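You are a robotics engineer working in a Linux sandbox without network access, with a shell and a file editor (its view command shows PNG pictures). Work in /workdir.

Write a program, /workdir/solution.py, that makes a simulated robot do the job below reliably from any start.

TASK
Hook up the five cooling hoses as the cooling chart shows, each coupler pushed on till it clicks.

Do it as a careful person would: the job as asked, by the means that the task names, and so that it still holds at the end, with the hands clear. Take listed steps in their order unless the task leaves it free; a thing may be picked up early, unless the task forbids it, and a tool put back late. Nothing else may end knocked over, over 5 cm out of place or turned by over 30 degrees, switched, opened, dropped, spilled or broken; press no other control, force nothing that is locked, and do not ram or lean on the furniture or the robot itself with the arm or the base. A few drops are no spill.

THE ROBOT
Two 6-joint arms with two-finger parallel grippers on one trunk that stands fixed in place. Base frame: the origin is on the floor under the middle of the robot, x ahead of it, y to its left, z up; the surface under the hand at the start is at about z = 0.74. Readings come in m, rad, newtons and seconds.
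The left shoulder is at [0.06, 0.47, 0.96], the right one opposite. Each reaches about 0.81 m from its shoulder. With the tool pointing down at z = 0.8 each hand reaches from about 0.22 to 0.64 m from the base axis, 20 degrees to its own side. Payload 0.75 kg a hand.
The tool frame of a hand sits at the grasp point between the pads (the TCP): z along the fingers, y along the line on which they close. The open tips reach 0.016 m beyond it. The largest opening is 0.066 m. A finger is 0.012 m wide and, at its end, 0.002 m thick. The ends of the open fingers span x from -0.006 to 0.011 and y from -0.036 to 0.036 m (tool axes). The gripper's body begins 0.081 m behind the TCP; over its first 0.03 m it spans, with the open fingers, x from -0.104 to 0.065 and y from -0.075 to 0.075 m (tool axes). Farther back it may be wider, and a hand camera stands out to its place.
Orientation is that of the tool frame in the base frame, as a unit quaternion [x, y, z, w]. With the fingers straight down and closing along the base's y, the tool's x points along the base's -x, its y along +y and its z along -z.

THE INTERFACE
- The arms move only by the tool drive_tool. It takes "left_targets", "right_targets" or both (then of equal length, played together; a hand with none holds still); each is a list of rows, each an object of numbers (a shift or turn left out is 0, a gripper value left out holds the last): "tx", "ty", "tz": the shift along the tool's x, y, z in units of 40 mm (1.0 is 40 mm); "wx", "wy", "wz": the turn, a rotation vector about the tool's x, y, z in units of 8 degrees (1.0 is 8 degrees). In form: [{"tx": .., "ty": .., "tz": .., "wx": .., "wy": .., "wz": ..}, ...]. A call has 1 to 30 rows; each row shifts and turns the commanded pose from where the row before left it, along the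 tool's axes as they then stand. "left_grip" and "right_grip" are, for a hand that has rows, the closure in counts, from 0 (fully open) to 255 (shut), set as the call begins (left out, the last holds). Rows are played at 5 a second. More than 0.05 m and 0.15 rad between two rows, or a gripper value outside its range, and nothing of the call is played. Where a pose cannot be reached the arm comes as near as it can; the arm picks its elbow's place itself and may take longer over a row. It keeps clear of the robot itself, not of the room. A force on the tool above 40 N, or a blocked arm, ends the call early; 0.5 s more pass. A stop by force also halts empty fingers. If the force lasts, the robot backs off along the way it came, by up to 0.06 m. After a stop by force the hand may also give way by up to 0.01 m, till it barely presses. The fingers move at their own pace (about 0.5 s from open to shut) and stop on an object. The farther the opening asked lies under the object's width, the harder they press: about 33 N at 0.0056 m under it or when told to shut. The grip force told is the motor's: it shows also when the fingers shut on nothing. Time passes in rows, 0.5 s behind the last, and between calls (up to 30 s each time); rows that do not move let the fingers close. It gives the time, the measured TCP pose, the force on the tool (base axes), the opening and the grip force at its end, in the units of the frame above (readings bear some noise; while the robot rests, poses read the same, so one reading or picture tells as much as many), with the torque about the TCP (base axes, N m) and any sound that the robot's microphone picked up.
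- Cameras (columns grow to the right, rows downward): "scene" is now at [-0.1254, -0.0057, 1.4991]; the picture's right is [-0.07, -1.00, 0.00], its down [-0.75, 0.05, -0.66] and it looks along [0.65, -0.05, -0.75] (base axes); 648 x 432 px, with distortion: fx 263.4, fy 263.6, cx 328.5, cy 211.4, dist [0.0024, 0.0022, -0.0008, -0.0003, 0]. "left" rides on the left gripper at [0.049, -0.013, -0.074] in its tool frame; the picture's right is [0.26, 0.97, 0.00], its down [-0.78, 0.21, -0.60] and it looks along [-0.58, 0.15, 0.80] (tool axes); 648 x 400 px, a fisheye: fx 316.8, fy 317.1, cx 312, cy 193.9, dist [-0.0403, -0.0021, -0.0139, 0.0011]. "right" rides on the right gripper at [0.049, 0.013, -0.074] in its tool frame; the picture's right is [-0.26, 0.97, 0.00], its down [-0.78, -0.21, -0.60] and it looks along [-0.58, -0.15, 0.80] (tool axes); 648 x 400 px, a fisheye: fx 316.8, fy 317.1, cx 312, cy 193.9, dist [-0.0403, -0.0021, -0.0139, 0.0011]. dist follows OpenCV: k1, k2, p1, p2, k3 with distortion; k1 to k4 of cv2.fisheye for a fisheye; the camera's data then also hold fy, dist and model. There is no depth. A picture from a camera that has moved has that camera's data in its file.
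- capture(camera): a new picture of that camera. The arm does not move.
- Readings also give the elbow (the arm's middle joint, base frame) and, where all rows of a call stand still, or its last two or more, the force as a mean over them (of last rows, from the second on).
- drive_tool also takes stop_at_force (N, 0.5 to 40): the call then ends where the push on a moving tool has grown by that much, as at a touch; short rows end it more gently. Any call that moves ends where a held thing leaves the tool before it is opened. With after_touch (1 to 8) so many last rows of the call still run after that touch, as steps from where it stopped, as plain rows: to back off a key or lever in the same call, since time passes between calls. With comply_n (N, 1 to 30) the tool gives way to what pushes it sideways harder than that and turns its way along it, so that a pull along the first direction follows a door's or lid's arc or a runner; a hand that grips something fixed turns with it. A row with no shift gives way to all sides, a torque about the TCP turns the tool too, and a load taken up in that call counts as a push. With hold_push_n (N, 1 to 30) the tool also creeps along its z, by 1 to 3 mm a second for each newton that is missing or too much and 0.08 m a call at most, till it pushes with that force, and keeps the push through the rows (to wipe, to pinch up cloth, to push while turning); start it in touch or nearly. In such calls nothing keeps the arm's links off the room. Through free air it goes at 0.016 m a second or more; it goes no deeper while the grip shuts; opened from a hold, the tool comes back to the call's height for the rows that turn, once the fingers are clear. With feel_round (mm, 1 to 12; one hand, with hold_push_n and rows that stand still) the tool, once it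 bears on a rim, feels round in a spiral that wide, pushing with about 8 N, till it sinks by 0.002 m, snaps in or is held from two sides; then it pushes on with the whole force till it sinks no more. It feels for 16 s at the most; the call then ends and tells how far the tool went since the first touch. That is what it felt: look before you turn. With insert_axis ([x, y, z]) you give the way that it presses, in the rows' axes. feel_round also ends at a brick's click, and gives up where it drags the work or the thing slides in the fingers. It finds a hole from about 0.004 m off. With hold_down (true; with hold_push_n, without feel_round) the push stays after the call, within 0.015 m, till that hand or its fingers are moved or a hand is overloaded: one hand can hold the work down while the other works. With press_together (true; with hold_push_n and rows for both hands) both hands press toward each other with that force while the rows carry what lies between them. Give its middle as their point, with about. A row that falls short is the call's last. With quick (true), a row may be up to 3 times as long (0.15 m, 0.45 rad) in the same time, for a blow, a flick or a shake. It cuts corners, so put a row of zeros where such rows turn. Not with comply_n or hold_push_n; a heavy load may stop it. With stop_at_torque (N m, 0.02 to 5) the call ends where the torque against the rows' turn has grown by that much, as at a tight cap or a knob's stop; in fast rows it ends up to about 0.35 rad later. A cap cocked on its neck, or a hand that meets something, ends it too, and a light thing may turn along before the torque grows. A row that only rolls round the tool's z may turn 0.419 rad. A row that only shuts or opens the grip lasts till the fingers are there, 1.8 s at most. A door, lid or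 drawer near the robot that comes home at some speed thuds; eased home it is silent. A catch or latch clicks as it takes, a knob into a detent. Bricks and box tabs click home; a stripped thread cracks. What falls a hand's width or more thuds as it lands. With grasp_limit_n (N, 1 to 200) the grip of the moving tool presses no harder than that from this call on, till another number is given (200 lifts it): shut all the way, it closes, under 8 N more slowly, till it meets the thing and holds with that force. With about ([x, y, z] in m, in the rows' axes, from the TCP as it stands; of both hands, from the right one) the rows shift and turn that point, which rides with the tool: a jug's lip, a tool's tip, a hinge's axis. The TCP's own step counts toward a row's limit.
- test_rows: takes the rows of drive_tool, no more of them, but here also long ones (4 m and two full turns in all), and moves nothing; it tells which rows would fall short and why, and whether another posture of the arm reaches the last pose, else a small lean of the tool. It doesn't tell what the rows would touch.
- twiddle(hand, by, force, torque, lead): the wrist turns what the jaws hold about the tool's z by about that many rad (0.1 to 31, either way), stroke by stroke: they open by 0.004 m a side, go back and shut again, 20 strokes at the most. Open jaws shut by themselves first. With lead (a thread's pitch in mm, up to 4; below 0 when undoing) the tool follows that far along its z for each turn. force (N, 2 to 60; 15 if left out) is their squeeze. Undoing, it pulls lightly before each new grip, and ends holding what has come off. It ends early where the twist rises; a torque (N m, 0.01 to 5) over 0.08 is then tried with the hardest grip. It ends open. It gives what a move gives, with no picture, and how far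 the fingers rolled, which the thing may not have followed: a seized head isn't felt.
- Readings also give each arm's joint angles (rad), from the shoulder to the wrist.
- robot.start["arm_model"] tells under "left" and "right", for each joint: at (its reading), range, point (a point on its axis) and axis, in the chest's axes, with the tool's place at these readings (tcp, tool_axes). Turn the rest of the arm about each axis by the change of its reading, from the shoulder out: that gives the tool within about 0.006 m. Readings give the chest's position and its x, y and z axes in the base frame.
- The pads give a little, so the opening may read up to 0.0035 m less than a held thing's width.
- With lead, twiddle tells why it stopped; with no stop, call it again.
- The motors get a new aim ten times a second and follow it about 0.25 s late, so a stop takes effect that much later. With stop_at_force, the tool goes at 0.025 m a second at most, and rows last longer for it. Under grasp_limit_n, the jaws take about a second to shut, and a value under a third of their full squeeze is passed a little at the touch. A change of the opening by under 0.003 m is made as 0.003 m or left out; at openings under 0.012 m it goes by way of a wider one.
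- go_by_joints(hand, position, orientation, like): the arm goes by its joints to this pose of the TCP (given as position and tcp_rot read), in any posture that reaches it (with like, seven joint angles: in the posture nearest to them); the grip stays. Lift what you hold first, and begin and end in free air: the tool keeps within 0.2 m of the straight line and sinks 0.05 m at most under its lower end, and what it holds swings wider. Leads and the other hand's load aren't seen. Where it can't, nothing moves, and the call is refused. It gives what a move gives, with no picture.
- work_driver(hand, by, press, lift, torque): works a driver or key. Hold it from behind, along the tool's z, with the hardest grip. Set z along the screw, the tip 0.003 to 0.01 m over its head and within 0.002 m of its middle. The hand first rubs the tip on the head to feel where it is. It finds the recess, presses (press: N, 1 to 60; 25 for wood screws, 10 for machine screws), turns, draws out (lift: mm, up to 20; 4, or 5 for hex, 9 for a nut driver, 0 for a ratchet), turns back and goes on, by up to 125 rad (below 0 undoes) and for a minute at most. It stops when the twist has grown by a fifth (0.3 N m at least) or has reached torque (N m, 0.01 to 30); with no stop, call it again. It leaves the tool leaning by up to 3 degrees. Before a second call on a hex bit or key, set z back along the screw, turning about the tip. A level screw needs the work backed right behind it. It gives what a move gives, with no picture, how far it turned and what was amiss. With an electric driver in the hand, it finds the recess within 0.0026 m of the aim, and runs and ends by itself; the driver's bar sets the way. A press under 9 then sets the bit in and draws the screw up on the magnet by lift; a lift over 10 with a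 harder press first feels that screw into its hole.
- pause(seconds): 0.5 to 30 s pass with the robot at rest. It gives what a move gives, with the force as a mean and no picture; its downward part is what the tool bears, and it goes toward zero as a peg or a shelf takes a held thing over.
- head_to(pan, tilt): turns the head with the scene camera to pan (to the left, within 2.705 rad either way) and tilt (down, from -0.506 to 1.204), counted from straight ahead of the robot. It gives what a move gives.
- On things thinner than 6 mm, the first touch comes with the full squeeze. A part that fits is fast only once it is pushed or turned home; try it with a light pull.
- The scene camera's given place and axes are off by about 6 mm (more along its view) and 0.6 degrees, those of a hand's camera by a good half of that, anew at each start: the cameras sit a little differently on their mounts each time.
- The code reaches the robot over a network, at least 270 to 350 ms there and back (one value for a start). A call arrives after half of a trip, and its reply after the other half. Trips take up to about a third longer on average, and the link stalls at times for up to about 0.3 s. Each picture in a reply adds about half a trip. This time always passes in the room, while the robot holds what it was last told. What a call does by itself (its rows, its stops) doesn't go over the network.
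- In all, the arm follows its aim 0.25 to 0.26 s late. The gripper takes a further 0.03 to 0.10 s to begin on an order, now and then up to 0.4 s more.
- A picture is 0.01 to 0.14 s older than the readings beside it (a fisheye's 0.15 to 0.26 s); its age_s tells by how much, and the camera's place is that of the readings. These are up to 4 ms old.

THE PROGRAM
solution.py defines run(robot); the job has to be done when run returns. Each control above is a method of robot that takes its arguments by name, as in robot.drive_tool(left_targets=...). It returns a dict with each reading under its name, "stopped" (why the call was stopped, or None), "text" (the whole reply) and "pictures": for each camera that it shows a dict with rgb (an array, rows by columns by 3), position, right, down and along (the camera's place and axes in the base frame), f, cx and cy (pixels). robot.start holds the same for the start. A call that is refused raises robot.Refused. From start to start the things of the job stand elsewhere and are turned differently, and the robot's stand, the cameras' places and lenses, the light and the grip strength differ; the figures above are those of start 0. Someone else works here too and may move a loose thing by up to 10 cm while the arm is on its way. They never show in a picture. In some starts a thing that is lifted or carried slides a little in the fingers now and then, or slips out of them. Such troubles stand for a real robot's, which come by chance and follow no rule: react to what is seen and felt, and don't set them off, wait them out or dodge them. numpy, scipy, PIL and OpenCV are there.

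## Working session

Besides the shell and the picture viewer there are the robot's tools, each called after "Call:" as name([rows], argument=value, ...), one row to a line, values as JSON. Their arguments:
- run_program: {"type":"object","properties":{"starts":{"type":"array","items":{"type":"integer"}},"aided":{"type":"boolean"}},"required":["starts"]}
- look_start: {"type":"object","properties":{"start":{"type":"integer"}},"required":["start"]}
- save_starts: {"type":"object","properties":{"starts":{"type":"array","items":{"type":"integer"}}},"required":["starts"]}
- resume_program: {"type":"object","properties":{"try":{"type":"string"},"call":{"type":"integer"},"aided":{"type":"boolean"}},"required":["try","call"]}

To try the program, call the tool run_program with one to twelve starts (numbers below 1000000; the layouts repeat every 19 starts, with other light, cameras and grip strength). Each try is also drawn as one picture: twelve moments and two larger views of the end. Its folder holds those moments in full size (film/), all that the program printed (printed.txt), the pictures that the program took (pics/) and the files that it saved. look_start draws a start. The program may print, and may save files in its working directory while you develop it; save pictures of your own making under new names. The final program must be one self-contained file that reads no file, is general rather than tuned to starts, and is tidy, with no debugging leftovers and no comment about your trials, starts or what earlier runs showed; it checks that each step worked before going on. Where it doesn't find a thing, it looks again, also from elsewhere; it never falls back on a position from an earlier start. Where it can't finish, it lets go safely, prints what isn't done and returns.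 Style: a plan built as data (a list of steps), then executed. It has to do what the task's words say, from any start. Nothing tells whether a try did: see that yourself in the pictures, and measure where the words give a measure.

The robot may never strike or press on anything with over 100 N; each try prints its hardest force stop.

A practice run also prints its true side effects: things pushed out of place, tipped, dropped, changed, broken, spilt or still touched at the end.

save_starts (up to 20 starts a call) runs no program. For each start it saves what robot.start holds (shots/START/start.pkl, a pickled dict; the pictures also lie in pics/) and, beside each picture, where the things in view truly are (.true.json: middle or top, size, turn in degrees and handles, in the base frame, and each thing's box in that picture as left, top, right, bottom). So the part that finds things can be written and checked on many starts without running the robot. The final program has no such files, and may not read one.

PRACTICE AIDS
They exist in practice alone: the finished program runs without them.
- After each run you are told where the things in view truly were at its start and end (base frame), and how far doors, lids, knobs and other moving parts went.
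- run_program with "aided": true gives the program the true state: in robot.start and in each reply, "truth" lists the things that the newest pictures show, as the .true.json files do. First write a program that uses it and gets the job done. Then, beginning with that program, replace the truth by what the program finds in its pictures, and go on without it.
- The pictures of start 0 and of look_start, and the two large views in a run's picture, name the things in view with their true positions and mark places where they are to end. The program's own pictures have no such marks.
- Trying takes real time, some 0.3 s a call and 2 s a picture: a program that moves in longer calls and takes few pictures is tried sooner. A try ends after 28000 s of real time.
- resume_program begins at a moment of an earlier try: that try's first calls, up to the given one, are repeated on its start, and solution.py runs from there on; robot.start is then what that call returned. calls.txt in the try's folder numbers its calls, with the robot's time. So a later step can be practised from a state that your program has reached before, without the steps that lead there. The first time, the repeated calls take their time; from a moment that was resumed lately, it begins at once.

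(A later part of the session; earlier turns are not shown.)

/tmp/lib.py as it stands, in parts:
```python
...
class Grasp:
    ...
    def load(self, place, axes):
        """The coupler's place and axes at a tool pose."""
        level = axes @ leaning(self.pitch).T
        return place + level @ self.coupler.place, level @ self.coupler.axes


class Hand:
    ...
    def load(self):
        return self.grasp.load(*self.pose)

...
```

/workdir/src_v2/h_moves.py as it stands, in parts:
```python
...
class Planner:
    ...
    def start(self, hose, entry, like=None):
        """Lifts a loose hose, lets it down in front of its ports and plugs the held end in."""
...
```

```bash
cd /workdir && ls runs/023_start5 | grep -v "^d0" ; sed -n 460,470p runs/023_start5/calls.txt | cut -c1-400; for s in 2 13; do grep -B16 "held up" runs/023_start$s/dbg.txt | grep -v "rescue\|grip\|TROUBLE in p" | cut -c1-140 | head -70; echo ------; done
```

```text
calls.txt
dbg.txt
film
film.png
keep.pkl
pics
printed.txt
solution.py
460 861.4 s drive_tool
461 862.9 s drive_tool
462 864.4 s drive_tool
463 865.9 s drive_tool
464 867.4 s drive_tool
465 868.9 s drive_tool
466 870.4 s drive_tool
467 872.4 s drive_tool
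468 873.8 s drive_tool
469 875.4 s drive_tool
470 876.9 s drive_tool
[558 966s p56]     press 22 [-31.8, 1.1, -1.4] [1.2, 0.5, -0.2] [-29.6, 11.4, 2.7] 0.0109 [-0.  0.]
[559 967s p56]     press 20 [-31.6, 0.8, -1.2] [1.0, 0.5, -0.1] [-34.7, 18.5, 8.1] 0.0109 [-0. -4.]
[560 969s p56]     press 20 [-27.5, -2.7, 5.5] [0.5, -0.6, -0.4] [1.4, -2.3, -5.1] 0.0109 [-0.  4.]
[561 970s p56]     press 20 [-25.2, -2.0, 8.5] [0.3, -0.5, -0.4] [-8.8, 10.3, 0.1] 0.0109 [-0.  0.]
[562 972s p56]     press 20 [-22.2, -3.3, 13.5] [-0.0, -0.9, -0.4] [-11.1, 13.0, 0.5] 0.0109 [4. 0.]
[563 973s p56]     press 20 [-21.1, -4.2, 14.3] [0.0, -0.9, -0.3] [-11.5, 14.3, 0.5] 0.0109 [-4.  0.]
[564 975s p56]     press 20 [-20.8, -4.0, 14.3] [0.1, -0.8, -0.4] [-7.8, 8.8, 1.6] 0.0109 [-0.  0.]
[565 976s p56]     press 23 [-22.3, -2.4, 4.4] [0.5, -0.1, -0.5] [-9.5, 10.9, 3.3] 0.0109 [-0. -7.]
[566 978s p56]     press 23 [-13.2, -7.9, 20.8] [-1.1, -2.3, -0.8] [-0.3, -1.2, -5.9] 0.0109 [-0.  7.]
[567 979s p56]     press 23 [-16.2, -5.5, 16.2] [-0.8, -1.5, -0.5] [4.6, -6.4, -0.1] 0.0109 [-0.  0.]
[568 981s p56]     press 23 [-17.0, -5.2, 15.6] [-0.6, -1.3, -0.5] [-7.6, 8.0, -0.9] 0.0109 [7. 0.]
[569 982s p56]     press 23 [-17.0, -5.2, 16.1] [-0.5, -1.3, -0.6] [-8.0, 8.6, -1.1] 0.0109 [-7.  0.]
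[570 984s p56]     press 23 [-16.6, -5.6, 16.9] [-0.6, -1.4, -0.6] [-3.3, 2.5, 0.9] 0.0109 [-0.  0.]
[571 985s p56]     press 25 [-15.1, -7.2, 20.0] [-1.0, -1.8, -0.6] [-6.8, 7.2, -0.1] 0.0109 [-0.  0.]
[572 987s p56]     press 10 [-40.3, -17.5, 3.4] [0.9, 1.4, -1.9] [-11.3, 14.7, 1.4] 0.0109 [-0.  0.]
[573 988s p56]     press -2 [-120.1, -52.9, -1.6] [0.9, 3.7, -6.0] [10.4, -14.3, -5.2] 0.0109 [ 0. -0.]
[574 990s p56] TROUBLE in move the left hand was held up
[576 994s p56] TROUBLE in move the left hand was held up
[578 998s p56] TROUBLE in move the left hand was held up
------
[536 962s p67]     press 17 [-36.1, 1.6, -0.3] [-0.7, 0.8, 0.3] [-22.9, -3.9, 2.0] 0.0107 [-0.  0.]
[537 964s p67]     press 17 [-35.9, 1.5, -0.7] [-0.8, 0.6, 0.4] [-29.7, -10.7, 7.4] 0.0107 [-0. -4.]
[538 965s p67]     press 17 [-35.7, 1.6, -0.8] [-0.8, 0.7, 0.3] [-27.3, -9.2, -0.7] 0.0107 [-0.  4.]
[539 967s p67]     press 17 [-36.6, 2.5, -0.8] [-0.8, 0.7, 0.4] [-24.0, -5.7, 5.4] 0.0107 [-0.  0.]
[540 968s p67]     press 17 [-36.3, 2.3, -1.2] [-0.8, 0.6, 0.4] [-13.5, 1.9, 5.3] 0.0107 [4. 0.]
[541 970s p67]     press 17 [-36.0, 2.9, -1.5] [-0.6, 0.4, 0.4] [-22.4, 1.3, 4.0] 0.0111 [-4.  0.]
[542 971s p67]     press 17 [-36.0, 2.9, -1.5] [-0.6, 0.4, 0.4] [-22.3, -3.2, 3.3] 0.0111 [-0.  0.]
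[543 972s p67]     press 17 [-29.9, -0.7, -6.3] [-0.8, -0.2, 0.4] [-19.0, -5.2, 3.0] 0.0111 [-0. -7.]
[544 974s p67]     press 17 [-27.7, -0.8, -4.0] [-1.2, -0.2, 0.8] [-34.4, -18.6, -8.1] 0.0107 [-0.  7.]
[545 976s p67]     press 17 [-27.2, -1.8, -4.9] [-1.2, -0.1, 0.7] [1.4, 0.7, 7.7] 0.0107 [-0.  0.]
[546 977s p67]     press 17 [-28.8, -0.2, -7.4] [-1.0, 0.5, 0.8] [-8.6, -16.2, 5.9] 0.0111 [7. 0.]
[547 978s p67]     press 17 [-29.9, -0.6, -9.3] [-1.6, 0.3, 1.2] [4.3, 9.4, 5.6] 0.0111 [-7.  0.]
[548 980s p67]     press 17 [-29.7, -0.8, -9.2] [-1.7, 0.2, 1.2] [-1.4, -2.0, 5.5] 0.0111 [-0.  0.]
[549 981s p67]     press 17 [-29.7, -0.8, -9.2] [-1.7, 0.2, 1.2] [-1.1, -1.9, 4.6] 0.0111 [-0.  0.]
[550 983s p67]     press 7 [-69.5, 16.9, -27.2] [-2.4, 3.6, 3.6] [2.1, 1.1, 1.2] 0.0111 [-0.  0.]
[551 984s p67]     press -2 [-137.6, 31.8, -25.5] [-2.1, 5.2, 5.3] [9.4, 12.5, -4.3] 0.0111 [ 0. -0.]
[552 986s p67] TROUBLE in move the right hand was held up
[554 989s p67]     move [-24.4, 10.8, -2.9] [-0.4, 2.7, 1.5] 0.0111 [1.5, 1.3, 3.7]
[556 993s p67] TROUBLE in move the right hand was held up
--
[586 1041s p72]     press 22 [-35.8, 0.7, -0.7] [-0.7, 0.6, 0.2] [-10.9, -5.3, -0.1] 0.0111 [-0.  0.]
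[587 1042s p72]     press 20 [-36.2, -1.8, -3.2] [-1.1, 0.9, 0.1] [-8.8, -6.1, 1.8] 0.0111 [-0. -4.]
[588 1044s p72]     press 20 [-36.1, -2.0, -2.6] [-1.2, 1.0, -0.0] [-14.4, -9.5, -3.5] 0.0111 [-0.  4.]
[589 1045s p72]     press 20 [-36.0, 0.4, -2.1] [-0.8, 0.6, 0.2] [3.9, 9.5, 1.2] 0.0111 [-0.  0.]
[590 1046s p72]     press 20 [-35.9, 2.9, -0.8] [-0.3, 0.4, 0.4] [-8.0, -8.1, -1.4] 0.0111 [4. 0.]
[591 1048s p72]     press 20 [-35.7, 2.4, 0.2] [-0.5, 0.4, 0.4] [-0.8, 6.7, -0.2] 0.0111 [-4.  0.]
[592 1049s p72]     press 20 [-36.2, 1.8, -1.2] [-0.7, 0.6, 0.4] [-11.0, -6.7, -0.6] 0.0111 [-0.  0.]
[593 1051s p72]     press 23 [-34.8, -1.4, -5.2] [-0.8, 0.6, 0.3] [-1.3, 4.5, 2.3] 0.0111 [-0. -7.]
[594 1052s p72]     press 23 [-30.3, -0.9, 0.4] [-0.7, 0.1, 0.2] [-13.6, -10.2, -7.4] 0.0111 [-0.  7.]
[595 1054s p72]     press 23 [-29.6, -1.1, 1.1] [-0.9, 0.4, 0.3] [-21.4, -18.1, 1.4] 0.0111 [-0.  0.]
[596 1055s p72]     press 23 [-30.2, -0.8, 0.6] [-0.9, 0.9, -0.1] [-20.9, -22.3, 2.5] 0.0111 [7. 0.]
[597 1056s p72]     press 23 [-29.9, -0.5, 0.8] [-0.8, 0.8, -0.1] [-15.5, -10.4, 3.6] 0.0111 [-7.  0.]
[598 1058s p72]     press 23 [-29.9, -0.5, 0.8] [-0.8, 0.8, -0.1] [-13.8, -8.5, 3.5] 0.0111 [-0.  0.]
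[599 1059s p72]     press 25 [-29.5, -0.0, 1.5] [-0.8, 0.7, -0.1] [-17.0, -10.4, 2.6] 0.0111 [-0.  0.]
[600 1061s p72]     press 10 [-37.5, 3.3, -2.4] [-0.7, 1.7, 0.2] [0.8, -2.2, 0.7] 0.0111 [-0.  0.]
[601 1062s p72]     press -2 [-94.3, 37.7, -8.0] [-0.7, 4.1, 4.3] [12.3, 14.7, -5.1] 0.0111 [ 0. -0.]
[602 1064s p72] TROUBLE in move the right hand was held up
[604 1068s p72] TROUBLE in move the right hand was held up
[606 1073s p72] TROUBLE in move the right hand was held up
------
```

```bash
cd /workdir && cp solution.py /tmp/solution_v3.py && cat > solution.py <<'EOF'
def run(robot):
    print(robot.start.get("text"))
    print({k: v for k, v in robot.start.items() if k not in ("pictures", "text", "arm_model", "truth")})
    for i in range(3):
        r = robot.drive_tool(left_targets=[{"tx": 0.0}] * 3, left_grip=255)
        print(r["text"][:1500]); print(r["stopped"], r["left_position"], r["left_wrist_force"], r["time_s"])
EOF
```

```text
(no output)
```

Call:
resume_program(try="runs/023_start5", call=466, aided=true)

```text
start 5: the program ran to its end; ended at 875 s after 3 calls; force stops 4, the hardest at 40 N; side effects: cw end0b is still touched; picture: runs/024_start5/film.png
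truly, at the start (base frame, m): blue hose middle [0.411, 0.326, 0.746]; blue hose coupler middle [0.537, 0.307, 0.75], turned -124.0 degrees; blue hose coupler middle [0.477, 0.217, 0.75], turned -124.0 degrees; blue hose middle [0.37, -0.109, 0.746]; blue hose coupler middle [0.497, -0.093, 0.75], turned -109.0 degrees; blue hose coupler middle [0.461, -0.195, 0.75], turned -107.0 degrees; black hose middle [0.283, -0.32, 0.746]; black hose coupler middle [0.408, -0.303, 0.75], turned -107.0 degrees; black hose coupler middle [0.376, -0.406, 0.75], turned -107.0 degrees; red hose middle [0.313, 0.094, 0.746]; red hose coupler middle [0.423, 0.157, 0.75], turned -86.0 degrees; red hose coupler middle [0.431, 0.049, 0.75], turned -86.0 degrees; red hose middle [0.322, -0.174, 0.749]; red hose coupler middle [0.445, -0.143, 0.75], turned -101.0 degrees; red hose coupler middle [0.423, -0.249, 0.75], turned -102.0 degrees
truly, at the end (base frame, m): blue hose middle [0.419, 0.101, 0.776]; blue hose coupler middle [0.525, 0.225, 0.785], turned -89.0 degrees; blue hose coupler middle [0.512, -0.025, 0.791], turned -90.0 degrees; blue hose middle [0.413, 0.124, 0.767]; blue hose coupler middle [0.526, 0.175, 0.785], turned -90.0 degrees; blue hose coupler middle [0.525, 0.075, 0.786], turned -90.0 degrees; black hose middle [0.416, -0.049, 0.766]; black hose coupler middle [0.526, 0.025, 0.785], turned -90.0 degrees; black hose coupler middle [0.526, -0.125, 0.785], turned -90.0 degrees; red hose middle [0.291, -0.605, 0.746]; red hose coupler middle [0.371, -0.52, 0.75], turned -76.0 degrees; red hose coupler middle [0.428, -0.617, 0.75], turned -76.0 degrees; red hose middle [0.413, -0.225, 0.768]; red hose coupler middle [0.525, -0.175, 0.785], turned -89.0 degrees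; red hose coupler middle [0.526, -0.275, 0.785], turned -90.0 degrees; cooling chart middle [0.832, -0.038, 0.873], turned -84.0 degrees
ht_wrist_torque: [-0.04, 0.0, 0.02]
right_finger_gap: 0.0278
right_gripper_force: 0.0
right_joint angles: [-0.126, -0.379, 0.0, 2.0, 0.003, 1.538, -0.129]
right_elbow: [0.005, -0.463, 1.261]
left joints allow a turn about the tool's z of: [4.014, -1.92]
chest position: [0.0001, 0.0001, 0.9599]
chest axes: [[1.0, 0.0, 0.0], [0.0, 1.0, 0.0], [0.0, 0.0, 1.0]]
head pan, tilt: [0.002, 0.902]
stops so far: 4, the hardest at 40 N
None [0.4978, -0.0202, 0.7969] [-3.8, 6.3, -0.5] 872.3
time_s: 873.8
left_position: [0.4979, -0.0202, 0.7969]
left_tcp_rot: [-0.036, 0.969, -0.146, 0.194]
left_wrist_force: [-4.6, 5.3, 0.0]
left_mean force: [-5.13, 5.7, 0.5]
left_wrist_torque: [-0.06, -0.05, -0.02]
left_finger_gap: 0.011
left_gripper_force: 33.4
left_joint angles: [0.88, 0.993, 0.0, 0.922, -0.183, 0.763, 1.058]
left_elbow: [0.241, 0.2509, 1.0738]
right_position: [0.2988, -0.4998, 1.0459]
right_tcp_rot: [-0.001, 1.0, 0.003, -0.008]
right_wrist_force: [0.0, -0.8, 0.0]
right_mean force: [0.08, 0.04, 0.01]
right_wrist_torque: [0.01, -0.01, 0.06]
right_finger_gap: 0.0278
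right_gripper_force: 0.0
right_joint angles: [-0.126, -0.379, 0.0, 2.0, 0.003, 1.538, -0.129]
right_elbow: [0.005, -0.463, 1.261]
left joints allow a turn about the tool's z of: [4.014, -1.92]
chest position: [0.0001, 0.0001, 0.9599]
chest axes: [[1.0, 0.0, 0.0], [0.0, 1.0, 0.0], [0.0, 0.0, 1.0]]
head pan, tilt: [0.002, 0.902]
stops so far: 4, the hardest at 40 N
None [0.4979, -0.0202, 0.7969] [-4.6, 5.3, 0.0] 873.8
time_s: 875.3
left_position: [0.4979, -0.0202, 0.797]
left_tcp_rot: [-0.036, 0.969, -0.146, 0.194]
left_wrist_force: [-4.9, 4.7, -0.1]
left_mean force: [-4.69, 5.25, 0.28]
left_wrist_torque: [-0.08, -0.1, 0.02]
left_finger_gap: 0.011
left_gripper_force: 32.7
left_joint angles: [0.88, 0.993, 0.0, 0.922, -0.183, 0.763, 1.058]
left_elbow: [0.241, 0.2509, 1.0738]
right_position: [0.2988, -0.4998, 1.0459]
right_tcp_rot: [-0.001, 1.0, 0.003, -0.008]
right_wrist_force: [-0.3, -0.5, -0.3]
right_mean force: [-0.19, -0.03, -0.06]
right_wrist_torque: [0.01, -0.02, -0.01]
right_finger_gap: 0.0278
right_gripper_force: 0.0
right_joint angles: [-0.126, -0.379, 0.0, 2.0, 0.003, 1.538, -0.129]
right_elbow: [0.005, -0.463, 1.261]
left joints allow a turn about the tool's z of: [4.014, -1.92]
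chest position: [0.0001, 0.0001, 0.9599]
chest axes: [[1.0, 0.0, 0.0], [0.0, 1.0, 0.0], [0.0, 0.0, 1.0]]
head pan, tilt: [0.002, 0.902]
stops so far: 4, the hardest at 40 N
None [0.4979, -0.0202, 0.797] [-4.9, 4.7, -0.1] 875.3
```

```bash
cd /workdir && grep -v "^left_\|^right_\|^chest\|^head" runs/024_start5/printed.txt | cut -c1-900
```

```text
time_s: 870.4
left joints allow a turn about the tool's z of: [4.014, -1.92]
stops so far: 4, the hardest at 40 N
{'stopped': None, 'time_s': 870.4, 'left_position': [0.4979, -0.0216, 0.7971], 'left_tcp_rot': [-0.034, 0.969, -0.147, 0.196], 'left_wrist_force': [-34.1, 19.6, -2.7], 'left_wrist_torque': [-0.1, 0.28, -0.07], 'left_finger_gap': 0.011, 'left_gripper_force': 33.3, 'left_joint angles': [0.881, 0.995, 0.0, 0.918, -0.187, 0.761, 1.058], 'left_elbow': [0.2407, 0.2508, 1.0729], 'right_position': [0.2988, -0.4998, 1.0459], 'right_tcp_rot': [-0.001, 1.0, 0.003, -0.008], 'right_wrist_force': [0.4, 0.7, 0.2], 'right_wrist_torque': [-0.01, 0.01, 0.02], 'right_finger_gap': 0.0278, 'right_gripper_force': 0.0, 'right_joint angles': [-0.126, -0.379, 0.0, 2.0, 0.003, 1.538, -0.129], 'right_elbow': [0.005, -0.463, 1.261], "left joints allow a turn about the tool's z of": [4.014, -1.92], 'chest position': [-0.0002, 0.0002, 0.9599], 'chest axes': [[1.0, 0.0, 0.0004], [0.0, 1.0, -0.0001], [-0.0004, 0.0001, 
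time_s: 872.3
left joints allow a turn about the tool's z of: [4.014, -1.92]
stops so far: 4, the hardest at 40 N
None [0.4978, -0.0202, 0.7969] [-3.8, 6.3, -0.5] 872.3
time_s: 873.8
left joints allow a turn about the tool's z of: [4.014, -1.92]
stops so far: 4, the hardest at 40 N
None [0.4979, -0.0202, 0.7969] [-4.6, 5.3, 0.0] 873.8
time_s: 875.3
left joints allow a turn about the tool's z of: [4.014, -1.92]
stops so far: 4, the hardest at 40 N
None [0.4979, -0.0202, 0.797] [-4.9, 4.7, -0.1] 875.3
```

```bash
cd /workdir && cp /tmp/solution_v3.py solution.py; grep -E "survey|MOVE|TROUBLE in (pick|plug|put|lift|let)|PLUG|pushed T|rig \[0" runs/023_start10/dbg.txt | sed -e "s/b\['[AB]','[13]'\]//g; s/b\['[13]','[AB]'\]//g; s/k\['[25]','[25]'\]//" | cut -c1-190 | head -60
```

```text
[4 6s p1] rig [0.5605 0.0594 0.74  ] -0.3 [(1, 'A', '3'), (1, 'B', '1'), (3, '2', '5'), (2, '4', 'D'), (2, '6', 'C')]
[18 31s p5]   rig [0.6, 13.9, 1.1] [3.8, 0.6, -1.4] 0.76
[21 36s p6] survey b[(462,315,7),(480,207,7)] b[(518,-3,0),(524,105,0)] r[(380,175,0),(410,77,7)] r[(498,-173,0),(504,-65,0)] k[(550,-387,-14),(572,-281,-14)]
[21 36s p6] MOVE 0 31.9 left pick:(524,105,0),10 lift: let_down:(397,390,-18) put_down:(438,495,0)
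[41 91s p9] survey b[(388,399,-14),(438,495,-14)] b[(462,315,7),(480,207,7)] r[(400,159,75),(498,129,82)] r[(498,-173,0),(504,-65,0)] k[(550,-387,-14),(572,-281,-14)]
[41 91s p9] MOVE 1 30.7 right pick:(550,-387,-14),20 lift: let_down:(395,0,17) put_down:(435,-105,0)
[61 146s p12] survey b[(388,399,-14),(438,495,-14)] b[(462,315,7),(480,207,7)] r[(400,159,75),(498,129,82)] r[(498,-173,0),(504,-65,0)] k[(434,-107,14),(358,-29,14)]
[61 146s p12] MOVE 2 22.9 right pick:(400,159,75),40 lift: let_down:(393,-390,-18) put_down:(434,-285,0)
[82 207s p15] survey b[(388,399,-14),(436,495,-22)] b[(462,315,7),(480,207,7)] r[(392,-387,-14),(428,-293,-14)] r[(498,-173,0),(504,-65,0)] k[(434,-107,14),(356,-33,14)]
[82 207s p15] MOVE 3 14.4 left pick:(356,-33,14),20 lift: let_down:(425,-5,-24) plug:2
[95 250s p17] PLUG 2 left [ 0. -0.] lever 0.336
[99 254s p19]   rig [0.0, -0.5, -0.8] [0.2, -0.0, -0.0] 0.89
[120 285s p19] pushed True
[124 291s p20] survey b[(388,399,-14),(438,495,-14)] b[(462,315,7),(480,207,7)] r[(392,-387,-14),(428,-293,-14)] r[(498,-173,0),(504,-65,0)] k['2',(420,-5,-37)]
[124 291s p20] MOVE 3 2.8 left pick:(420,-5,-37),20 plug:5
[132 309s p22] PLUG 5 left [ 0.82 -0.35] lever 0.486
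[154 342s p24] pushed True
[158 348s p25] survey  b[(388,399,-14),(438,495,-14)] b[(462,315,7),(480,207,7)] r[(392,-387,-14),(428,-293,-14)] r[(498,-173,0),(504,-65,0)]
[158 348s p25] MOVE 3 6.8 left pick:(480,207,7),20 lift: let_down:(451,205,20) plug:3
[171 383s p27] PLUG 3 left [ 0.03 -0.  ] lever 0.386
[196 420s p29] pushed True
[200 426s p30] survey  b['3',(446,187,22)] b[(388,399,-14),(436,495,-22)] r[(392,-387,-14),(428,-293,-14)] r[(498,-173,0),(504,-65,0)]
[200 426s p30] MOVE 3 0.1 left pick:(446,187,22),20 plug:A
[208 444s p32] PLUG A left [ 0.05 -0.  ] lever 0.136
[212 450s p34]   rig [0.4, -1.5, 0.9] [0.6, -0.0, -0.0] 0.7
[229 475s p34] pushed True
[233 480s p35] survey   b[(388,399,-14),(436,495,-22)] r[(392,-387,-14),(428,-293,-14)] r[(498,-173,0),(504,-65,0)]
[233 480s p35] MOVE 3 7.4 left pick:(436,495,-22),20 lift: let_down:(451,205,-14) plug:B
[245 517s p37] PLUG B left [ 0. -0.] lever 0.186
[247 518s p38]   rig [0.1, 0.7, -1.2] [-0.6, 0.4, 0.0] 0.74
[267 546s p39] pushed True
[271 552s p40] survey   b['B',(434,183,-22)] r[(392,-387,-14),(428,-293,-14)] r[(498,-173,0),(504,-65,0)]
[271 552s p40] MOVE 3 0.2 left pick:(434,183,-22),20 plug:1
[279 568s p42] PLUG 1 left [ 0. -0.] lever 0.286
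[301 600s p44] pushed True
[305 605s p45] survey    r[(392,-387,-14),(428,-293,-14)] r[(498,-173,0),(504,-65,0)]
[305 605s p45] MOVE 3 5.0 right pick:(498,-173,0),20 lift: let_down:(425,-95,20) plug:D
[318 639s p47] PLUG D right [0. 0.] lever 0.254
[339 669s p49] pushed True
[343 674s p50] survey    r['D',(412,-103,37)] r[(392,-387,-14),(428,-291,-14)]
[343 674s p50] MOVE 3 4.7 right pick:(412,-103,37),20 put_down:(380,-40,-23)
[358 705s p53] survey    r['D',(498,-217,14)] r[(392,-387,-14),(428,-293,-14)]
[358 705s p53] MOVE 4 10.7 right pick:(498,-217,14),20 put_down:(380,-40,-23)
[362 716s p55] TROUBLE in pick the coupler has moved
[367 725s p56] survey    r['D',(520,-215,-52)] r[(392,-387,-14),(428,-293,-14)]
[367 725s p56] MOVE 4 10.7 right pick:(520,-215,-52),25 put_down:(380,-40,-23)
[382 755s p59] survey    r['D',(378,-13,59)] r[(392,-387,-14),(428,-293,-14)]
[382 755s p59] MOVE 5 4.6 right pick:(378,-13,59),20 put_down:(380,-40,-23)
[397 787s p62] survey    r['D',(484,-111,7)] r[(392,-387,-14),(428,-293,-14)]
[397 787s p62] MOVE 6 4.6 right pick:(484,-111,7),20 put_down:(380,-40,-23)
[412 815s p65] survey    r['D',(370,3,67)] r[(392,-387,-14),(428,-293,-14)]
[412 815s p65] MOVE 7 4.8 right pick:(370,3,67),20 put_down:(380,-65,-23)
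[427 849s p68] survey    r['D',(374,-47,52)] r[(392,-387,-14),(428,-293,-14)]
[427 849s p68] MOVE 8 4.9 right pick:(374,-47,52),20 plug:4
[435 865s p70] PLUG 4 right [1.04 0.52] lever 0.504
[500 959s p75]   rig [0.3, -0.2, -0.8] [-0.0, 0.1, -0.2] 0.75
[515 979s p76]   rig [0.3, -0.4, 1.0] [0.1, -0.2, -0.0] 0.75
[543 1019s p77] TROUBLE in plug the coupler doesn't go onto port 4
[550 1031s p78] survey    r['D',(468,37,37)] r[(392,-387,-14),(428,-293,-14)]
[550 1031s p78] MOVE 8 5.0 right pick:(468,37,37),30 put_down:(380,-65,-23)
```

```bash
cd /workdir && cat > land.py <<'EOF'
import re,glob,sys,pickle,numpy as np
LAY=pickle.load(open('lay19.pkl','rb'))
P=dict(zip("AB123456CD", 50 * np.array([5.5, 4.5, 2.5, 1.5, 0.5, -0.5, -1.5, -2.5, -4.5, -5.5])))
rows=[]
for d in sorted(sum([glob.glob(a) for a in sys.argv[1:]],[])):
    s=int(d.split('start')[1]);rp=np.array(LAY[s%19][1])*1000;pend=None
    for l in open(d+'/dbg.txt'):
        m=re.search(r'MOVE .* (left|right) .*let_down:\((-?\d+),(-?\d+),(-?\d+)\) plug:(\w)',l)
        if m: pend=m.groups();continue
        if 'TROUBLE' in l or 'MOVE' in l: pend=None
        if 'survey' in l and pend:
            h,x,y,a,p=pend
            m=re.search(r"\['%s',\((-?\d+),(-?\d+),(-?\d+)\)\]"%p,l)
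            py=rp[1]+P[p]
            if m: X,Y,A=map(int,m.groups());rows.append((p,f"{s:3d} {p}{h[0]} plan back {rp[0]-int(x):4.0f} dy {int(y)-py:5.0f} yaw {a:>4} | got back {rp[0]-X:4.0f} dy {Y-py:5.0f} yaw {A:4d}"))
            else: rows.append((p,f"{s:3d} {p}{h[0]} plan back {rp[0]-int(x):4.0f} dy {int(y)-py:5.0f} yaw {a:>4} | not seen"))
            pend=None
for r in sorted(rows): print(r[1])
EOF
python3 land.py "runs/023_start*"
```

```text
 13 1l plan back  110 dy   121 yaw   20 | got back  113 dy   127 yaw   29
  0 2l plan back  135 dy   -80 yaw  -13 | got back  119 dy  -101 yaw  -22
  7 2r plan back  113 dy  -117 yaw  -20 | got back  116 dy  -115 yaw  -22
  8 2l plan back  134 dy  -121 yaw  -20 | got back  150 dy  -120 yaw  -37
 10 2l plan back  137 dy  -139 yaw  -24 | got back  142 dy  -139 yaw  -37
 12 2r plan back  137 dy  -118 yaw  -21 | got back  128 dy  -102 yaw  -29
 13 2l plan back  136 dy   -99 yaw  -17 | got back  143 dy  -129 yaw  -37
 16 2l plan back  135 dy   -99 yaw  -17 | got back  126 dy  -118 yaw  -37
  1 3l plan back  110 dy   118 yaw   20 | got back  115 dy   112 yaw   22
  7 3r plan back  137 dy    83 yaw   13 | got back  130 dy   103 yaw   29
  8 3l plan back  109 dy   119 yaw   20 | got back  106 dy   118 yaw   22
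 10 3l plan back  111 dy   121 yaw   20 | got back  116 dy   103 yaw   22
 16 3l plan back  110 dy   121 yaw   20 | got back  124 dy   106 yaw   29
  0 4l plan back  135 dy   -80 yaw  -13 | got back  149 dy  -129 yaw  -45
  2 4r plan back  134 dy  -159 yaw  -28 | got back  140 dy  -161 yaw  -29
  8 4r plan back  134 dy  -121 yaw  -20 | got back  136 dy  -124 yaw  -37
 13 4l plan back  137 dy   -99 yaw  -17 | got back  153 dy  -105 yaw  -37
 16 4l plan back  135 dy   -99 yaw  -17 | got back  142 dy  -106 yaw  -37
  1 5r plan back  134 dy    98 yaw   17 | got back  149 dy   146 yaw   45
  2 5r plan back  131 dy   121 yaw   19 | got back  134 dy   127 yaw   37
  3 5r plan back  133 dy   119 yaw   20 | got back  148 dy   117 yaw   37
  5 5r plan back  135 dy   142 yaw   23 | got back  157 dy   119 yaw   37
  6 5r plan back  134 dy   142 yaw   24 | got back  140 dy   145 yaw   37
  0 6r plan back  110 dy  -120 yaw  -20 | got back  145 dy  -115 yaw  -37
  1 6r plan back  108 dy  -122 yaw  -20 | got back  103 dy  -116 yaw  -22
  5 6r plan back  115 dy  -119 yaw  -21 | got back  119 dy  -109 yaw  -22
 12 6r plan back  114 dy  -118 yaw  -21 | got back  100 dy  -102 yaw  -22
  0 Al plan back  135 dy  -100 yaw  -17 | got back  185 dy  -107 yaw  -52
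  2 Al plan back  129 dy  -119 yaw  -21 | got back  146 dy  -113 yaw  -37
  3 Al plan back  108 dy  -121 yaw  -20 | got back  128 dy  -103 yaw  -29
  5 Al plan back  134 dy   -98 yaw  -18 | got back  167 dy  -121 yaw  -37
  6 Al plan back  134 dy  -118 yaw  -20 | got back  150 dy  -113 yaw  -37
 12 Al plan back  111 dy  -118 yaw  -21 | got back  124 dy  -112 yaw  -29
 13 Al plan back  135 dy   -99 yaw  -17 | got back  177 dy  -113 yaw  -52
  0 Bl plan back  110 dy  -120 yaw  -20 | got back  125 dy  -115 yaw  -29
  1 Bl plan back  110 dy   -82 yaw  -13 | got back  113 dy   -94 yaw  -22
  2 Bl plan back  104 dy   -79 yaw  -14 | got back  128 dy   -99 yaw  -29
  3 Bl plan back  108 dy   -81 yaw  -13 | got back  124 dy  -103 yaw  -22
  5 Bl plan back  134 dy   -78 yaw  -14 | got back  107 dy   -99 yaw  -22
  6 Bl plan back  109 dy   -78 yaw  -13 | got back  116 dy   -97 yaw  -14
  7 Bl plan back  112 dy   -77 yaw  -13 | got back  132 dy   -93 yaw  -22
  8 Bl plan back  109 dy   -81 yaw  -13 | got back  124 dy  -104 yaw  -22
 10 Bl plan back  111 dy   -79 yaw  -14 | got back  128 dy  -101 yaw  -22
 12 Bl plan back  111 dy   -78 yaw  -14 | got back  126 dy   -86 yaw  -29
 16 Bl plan back  110 dy   -79 yaw  -13 | got back  114 dy   -88 yaw  -14
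  2 Cr plan back  108 dy   121 yaw   19 | got back  120 dy   119 yaw   29
  3 Cr plan back  107 dy   119 yaw   20 | got back  124 dy   115 yaw   29
  6 Cr plan back  109 dy   122 yaw   20 | got back  126 dy   123 yaw   29
  7 Cr plan back  113 dy    83 yaw   13 | got back  118 dy   105 yaw   14
  8 Cr plan back  109 dy    79 yaw   13 | got back  122 dy    96 yaw   22
 13 Cr plan back  112 dy    81 yaw   13 | got back  119 dy    91 yaw   14
 16 Cr plan back  110 dy    81 yaw   13 | got back  108 dy    94 yaw   14
  1 Dr plan back  133 dy    98 yaw   17 | got back  165 dy   128 yaw   37
  3 Dr plan back  132 dy    99 yaw   17 | got back  170 dy   123 yaw   45
  5 Dr plan back  139 dy   102 yaw   16 | got back  191 dy   121 yaw   52
  6 Dr plan back  133 dy   102 yaw   17 | not seen
  7 Dr plan back  113 dy   123 yaw   20 | got back  134 dy   109 yaw   29
 10 Dr plan back  137 dy   121 yaw   20 | got back  150 dy   113 yaw   37
 12 Dr plan back  113 dy   102 yaw   16 | got back  126 dy   116 yaw   22
```

```bash
cd /workdir && for f in runs/02[123]_start*/dbg.txt; do awk -v f=$f '/PLUG/{if(p)print p, r; split($0,a,"] "); p=$NF" "$5" "$6" "f; r=""} /pushed/{r=r" "$NF} END{print p, r}' $f; done | sort -r | head -42 | sed 's#runs/##; s#/dbg.txt##'; python3 -c "
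import pickle,numpy as np
L=pickle.load(open('lay19.pkl','rb'))
print([(i,np.round(L[i][1][:2],3).tolist()) for i in range(19)])"
```

```text
0.505 4 right 023_start8  False False False True
0.504 4 right 023_start10  False False False False False False
0.502 3 left 023_start12  True
0.498 2 right 023_start5  False False False True
0.492 3 left 023_start5  True
0.492 3 left 023_start5  False False
0.49 3 left 023_start6  True
0.488 2 right 023_start12  True
0.486 5 left 023_start10  True
0.485 5 left 023_start8  True
0.485 3 left 023_start2  False False False True
0.485 3 left 023_start2  False False False False False False
0.485 3 left 023_start2  False False
0.484 3 left 022_start2  True
0.455 3 left 023_start1  True
0.455 3 left 022_start1  True
0.453 5 left 023_start16  True
0.453 4 right 022_start4  True
0.45 3 left 023_start3  True
0.449 5 left 023_start13  True
0.449 5 left 023_start0  True
0.447 1 left 023_start7  True
0.443 2 right 023_start7  True
0.441 6 right 023_start13  False True
0.441 6 right 023_start13  False False False False False False
0.441 6 right 023_start13  False False False
0.441 6 right 023_start13 
0.441 6 right 023_start0  True
0.44 4 right 023_start3  True
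0.44 2 left 023_start6  True
0.437 6 right 023_start16  True
0.437 3 right 022_start9  True
0.437 3 left 022_start4  True
0.435 4 right 023_start1  True
0.435 4 right 022_start1  True
0.435 4 right 022_start1 
0.435 2 left 023_start2  True
0.406 4 right 022_start2  True
0.405 6 right 023_start8  False False False True
0.405 4 right 023_start2  False False False True
0.405 2 left 023_start1  True
0.403 5 right 022_start4  True
[(0, [0.559, 0.096]), (1, [0.497, -0.009]), (2, [0.568, -0.039]), (3, [0.514, -0.005]), (4, [0.514, 0.008]), (5, [0.557, -0.047]), (6, [0.564, -0.047]), (7, [0.548, -0.104]), (8, [0.562, 0.061]), (9, [0.512, -0.057]), (10, [0.562, 0.059]), (11, [0.563, 0.048]), (12, [0.542, -0.058]), (13, [0.559, 0.096]), (14, [0.556, 0.046]), (15, [0.554, -0.107]), (16, [0.554, 0.091]), (17, [0.543, -0.1]), (18, [0.504, -0.002])]
```

```bash
cd /workdir && grep -E "survey|MOVE|TROUBLE in (pick|plug|put|lift|let)" runs/023_start6/dbg.txt | tail -14 | cut -c1-220; ls runs/023_start6/pics | head -3; ls runs/023_start6/pics | grep scene | tr '\n' ' '; grep -h survey runs/023_start*/dbg.txt | grep -c None;  grep -h survey runs/023_start*/dbg.txt | wc -l
```

```text
[184 345s p29] survey k['2','5'] r['6','C'] b[(388,251,0),(394,159,7)] b[(398,331,-14),(432,445,-14)] r[(496,209,-7),(472,103,-7)]
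[184 345s p29] MOVE 1 20.1 left pick:(472,103,-7),30 lift: let_down:(400,75,18) put_down:(440,-30,0)
[203 390s p32] survey k['2','5'] r['6','C'] b[(398,331,-14),(432,445,-14)] b[(444,201,52),(390,261,45)] r[(416,87,14),(446,-33,0)]
[203 390s p32] MOVE 2 7.7 right pick:(446,-33,0),20 lift: let_down:(431,-220,17) plug:D
[241 460s p37] survey k['2','5'] r['6','C'] b[(398,331,-14),(432,445,-14)] b[(444,201,52),(390,261,45)] r['D',None]0.32 r[(404,-187,-157),None]0.32
[241 460s p37] MOVE 2 4.7 left pick:(390,261,45),20 lift: let_down:(430,110,-20) plug:A
[280 530s p42] survey k['2','5'] r['6','C'] b['A',(414,115,-37)] b[(396,329,-14),(432,445,-14)] r['D',None]0.22 r[(404,-187,-157),None]0.22
[280 530s p42] MOVE 2 3.3 left pick:(414,115,-37),20 plug:3
[313 582s p47] survey b['A','3'] k['2','5'] r['6','C'] b[(398,331,-14),(432,445,-14)] r['D',(404,-187,-157)]
[313 582s p47] MOVE 2 3.6 right pick:(404,-187,-157),10 plug:4
[348 648s p52] survey b['A','3'] k['2','5'] r['4','D'] r['6','C'] b[(398,331,-14),(432,445,-14)]
[348 648s p52] MOVE 2 3.6 left pick:(432,445,-14),15 lift: let_down:(455,100,-13) plug:B
[389 721s p58] survey b['A','3'] k['2','5'] r['4','D'] r['6','C'] b['B',(448,81,-14)]
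[389 721s p58] MOVE 2 0.1 left pick:(448,81,-14),20 plug:1
000_left.json
000_left.png
000_right.json
000_scene.json 000_scene.png 005_scene.json 005_scene.png 027_scene.json 027_scene.png 054_scene.json 054_scene.png 100_scene.json 100_scene.png 138_scene.json 138_scene.png 181_scene.json 181_scene.png 218_scene.json 218_scene.png 239_scene.json 239_scene.png 280_scene.json 280_scene.png 321_scene.json 321_scene.png 355_scene.json 355_scene.png 392_scene.json 392_scene.png 435_scene.json 435_scene.png 469_scene.json 469_scene.png 6
215
```

```bash
cd /workdir && python3 - <<'EOF'
import cv2,numpy as np
a=cv2.imread('runs/023_start6/pics/280_scene.png');b=cv2.imread('runs/023_start6/d037_plan.jpg')
a=cv2.resize(a[130:330,200:520],None,fx=3,fy=3,interpolation=cv2.INTER_CUBIC)
b=cv2.resize(b,(960,int(b.shape[0]*960/b.shape[1])))
cv2.imwrite('v/a.png',np.vstack([a,b]))
EOF
```

```text
(no output)
```

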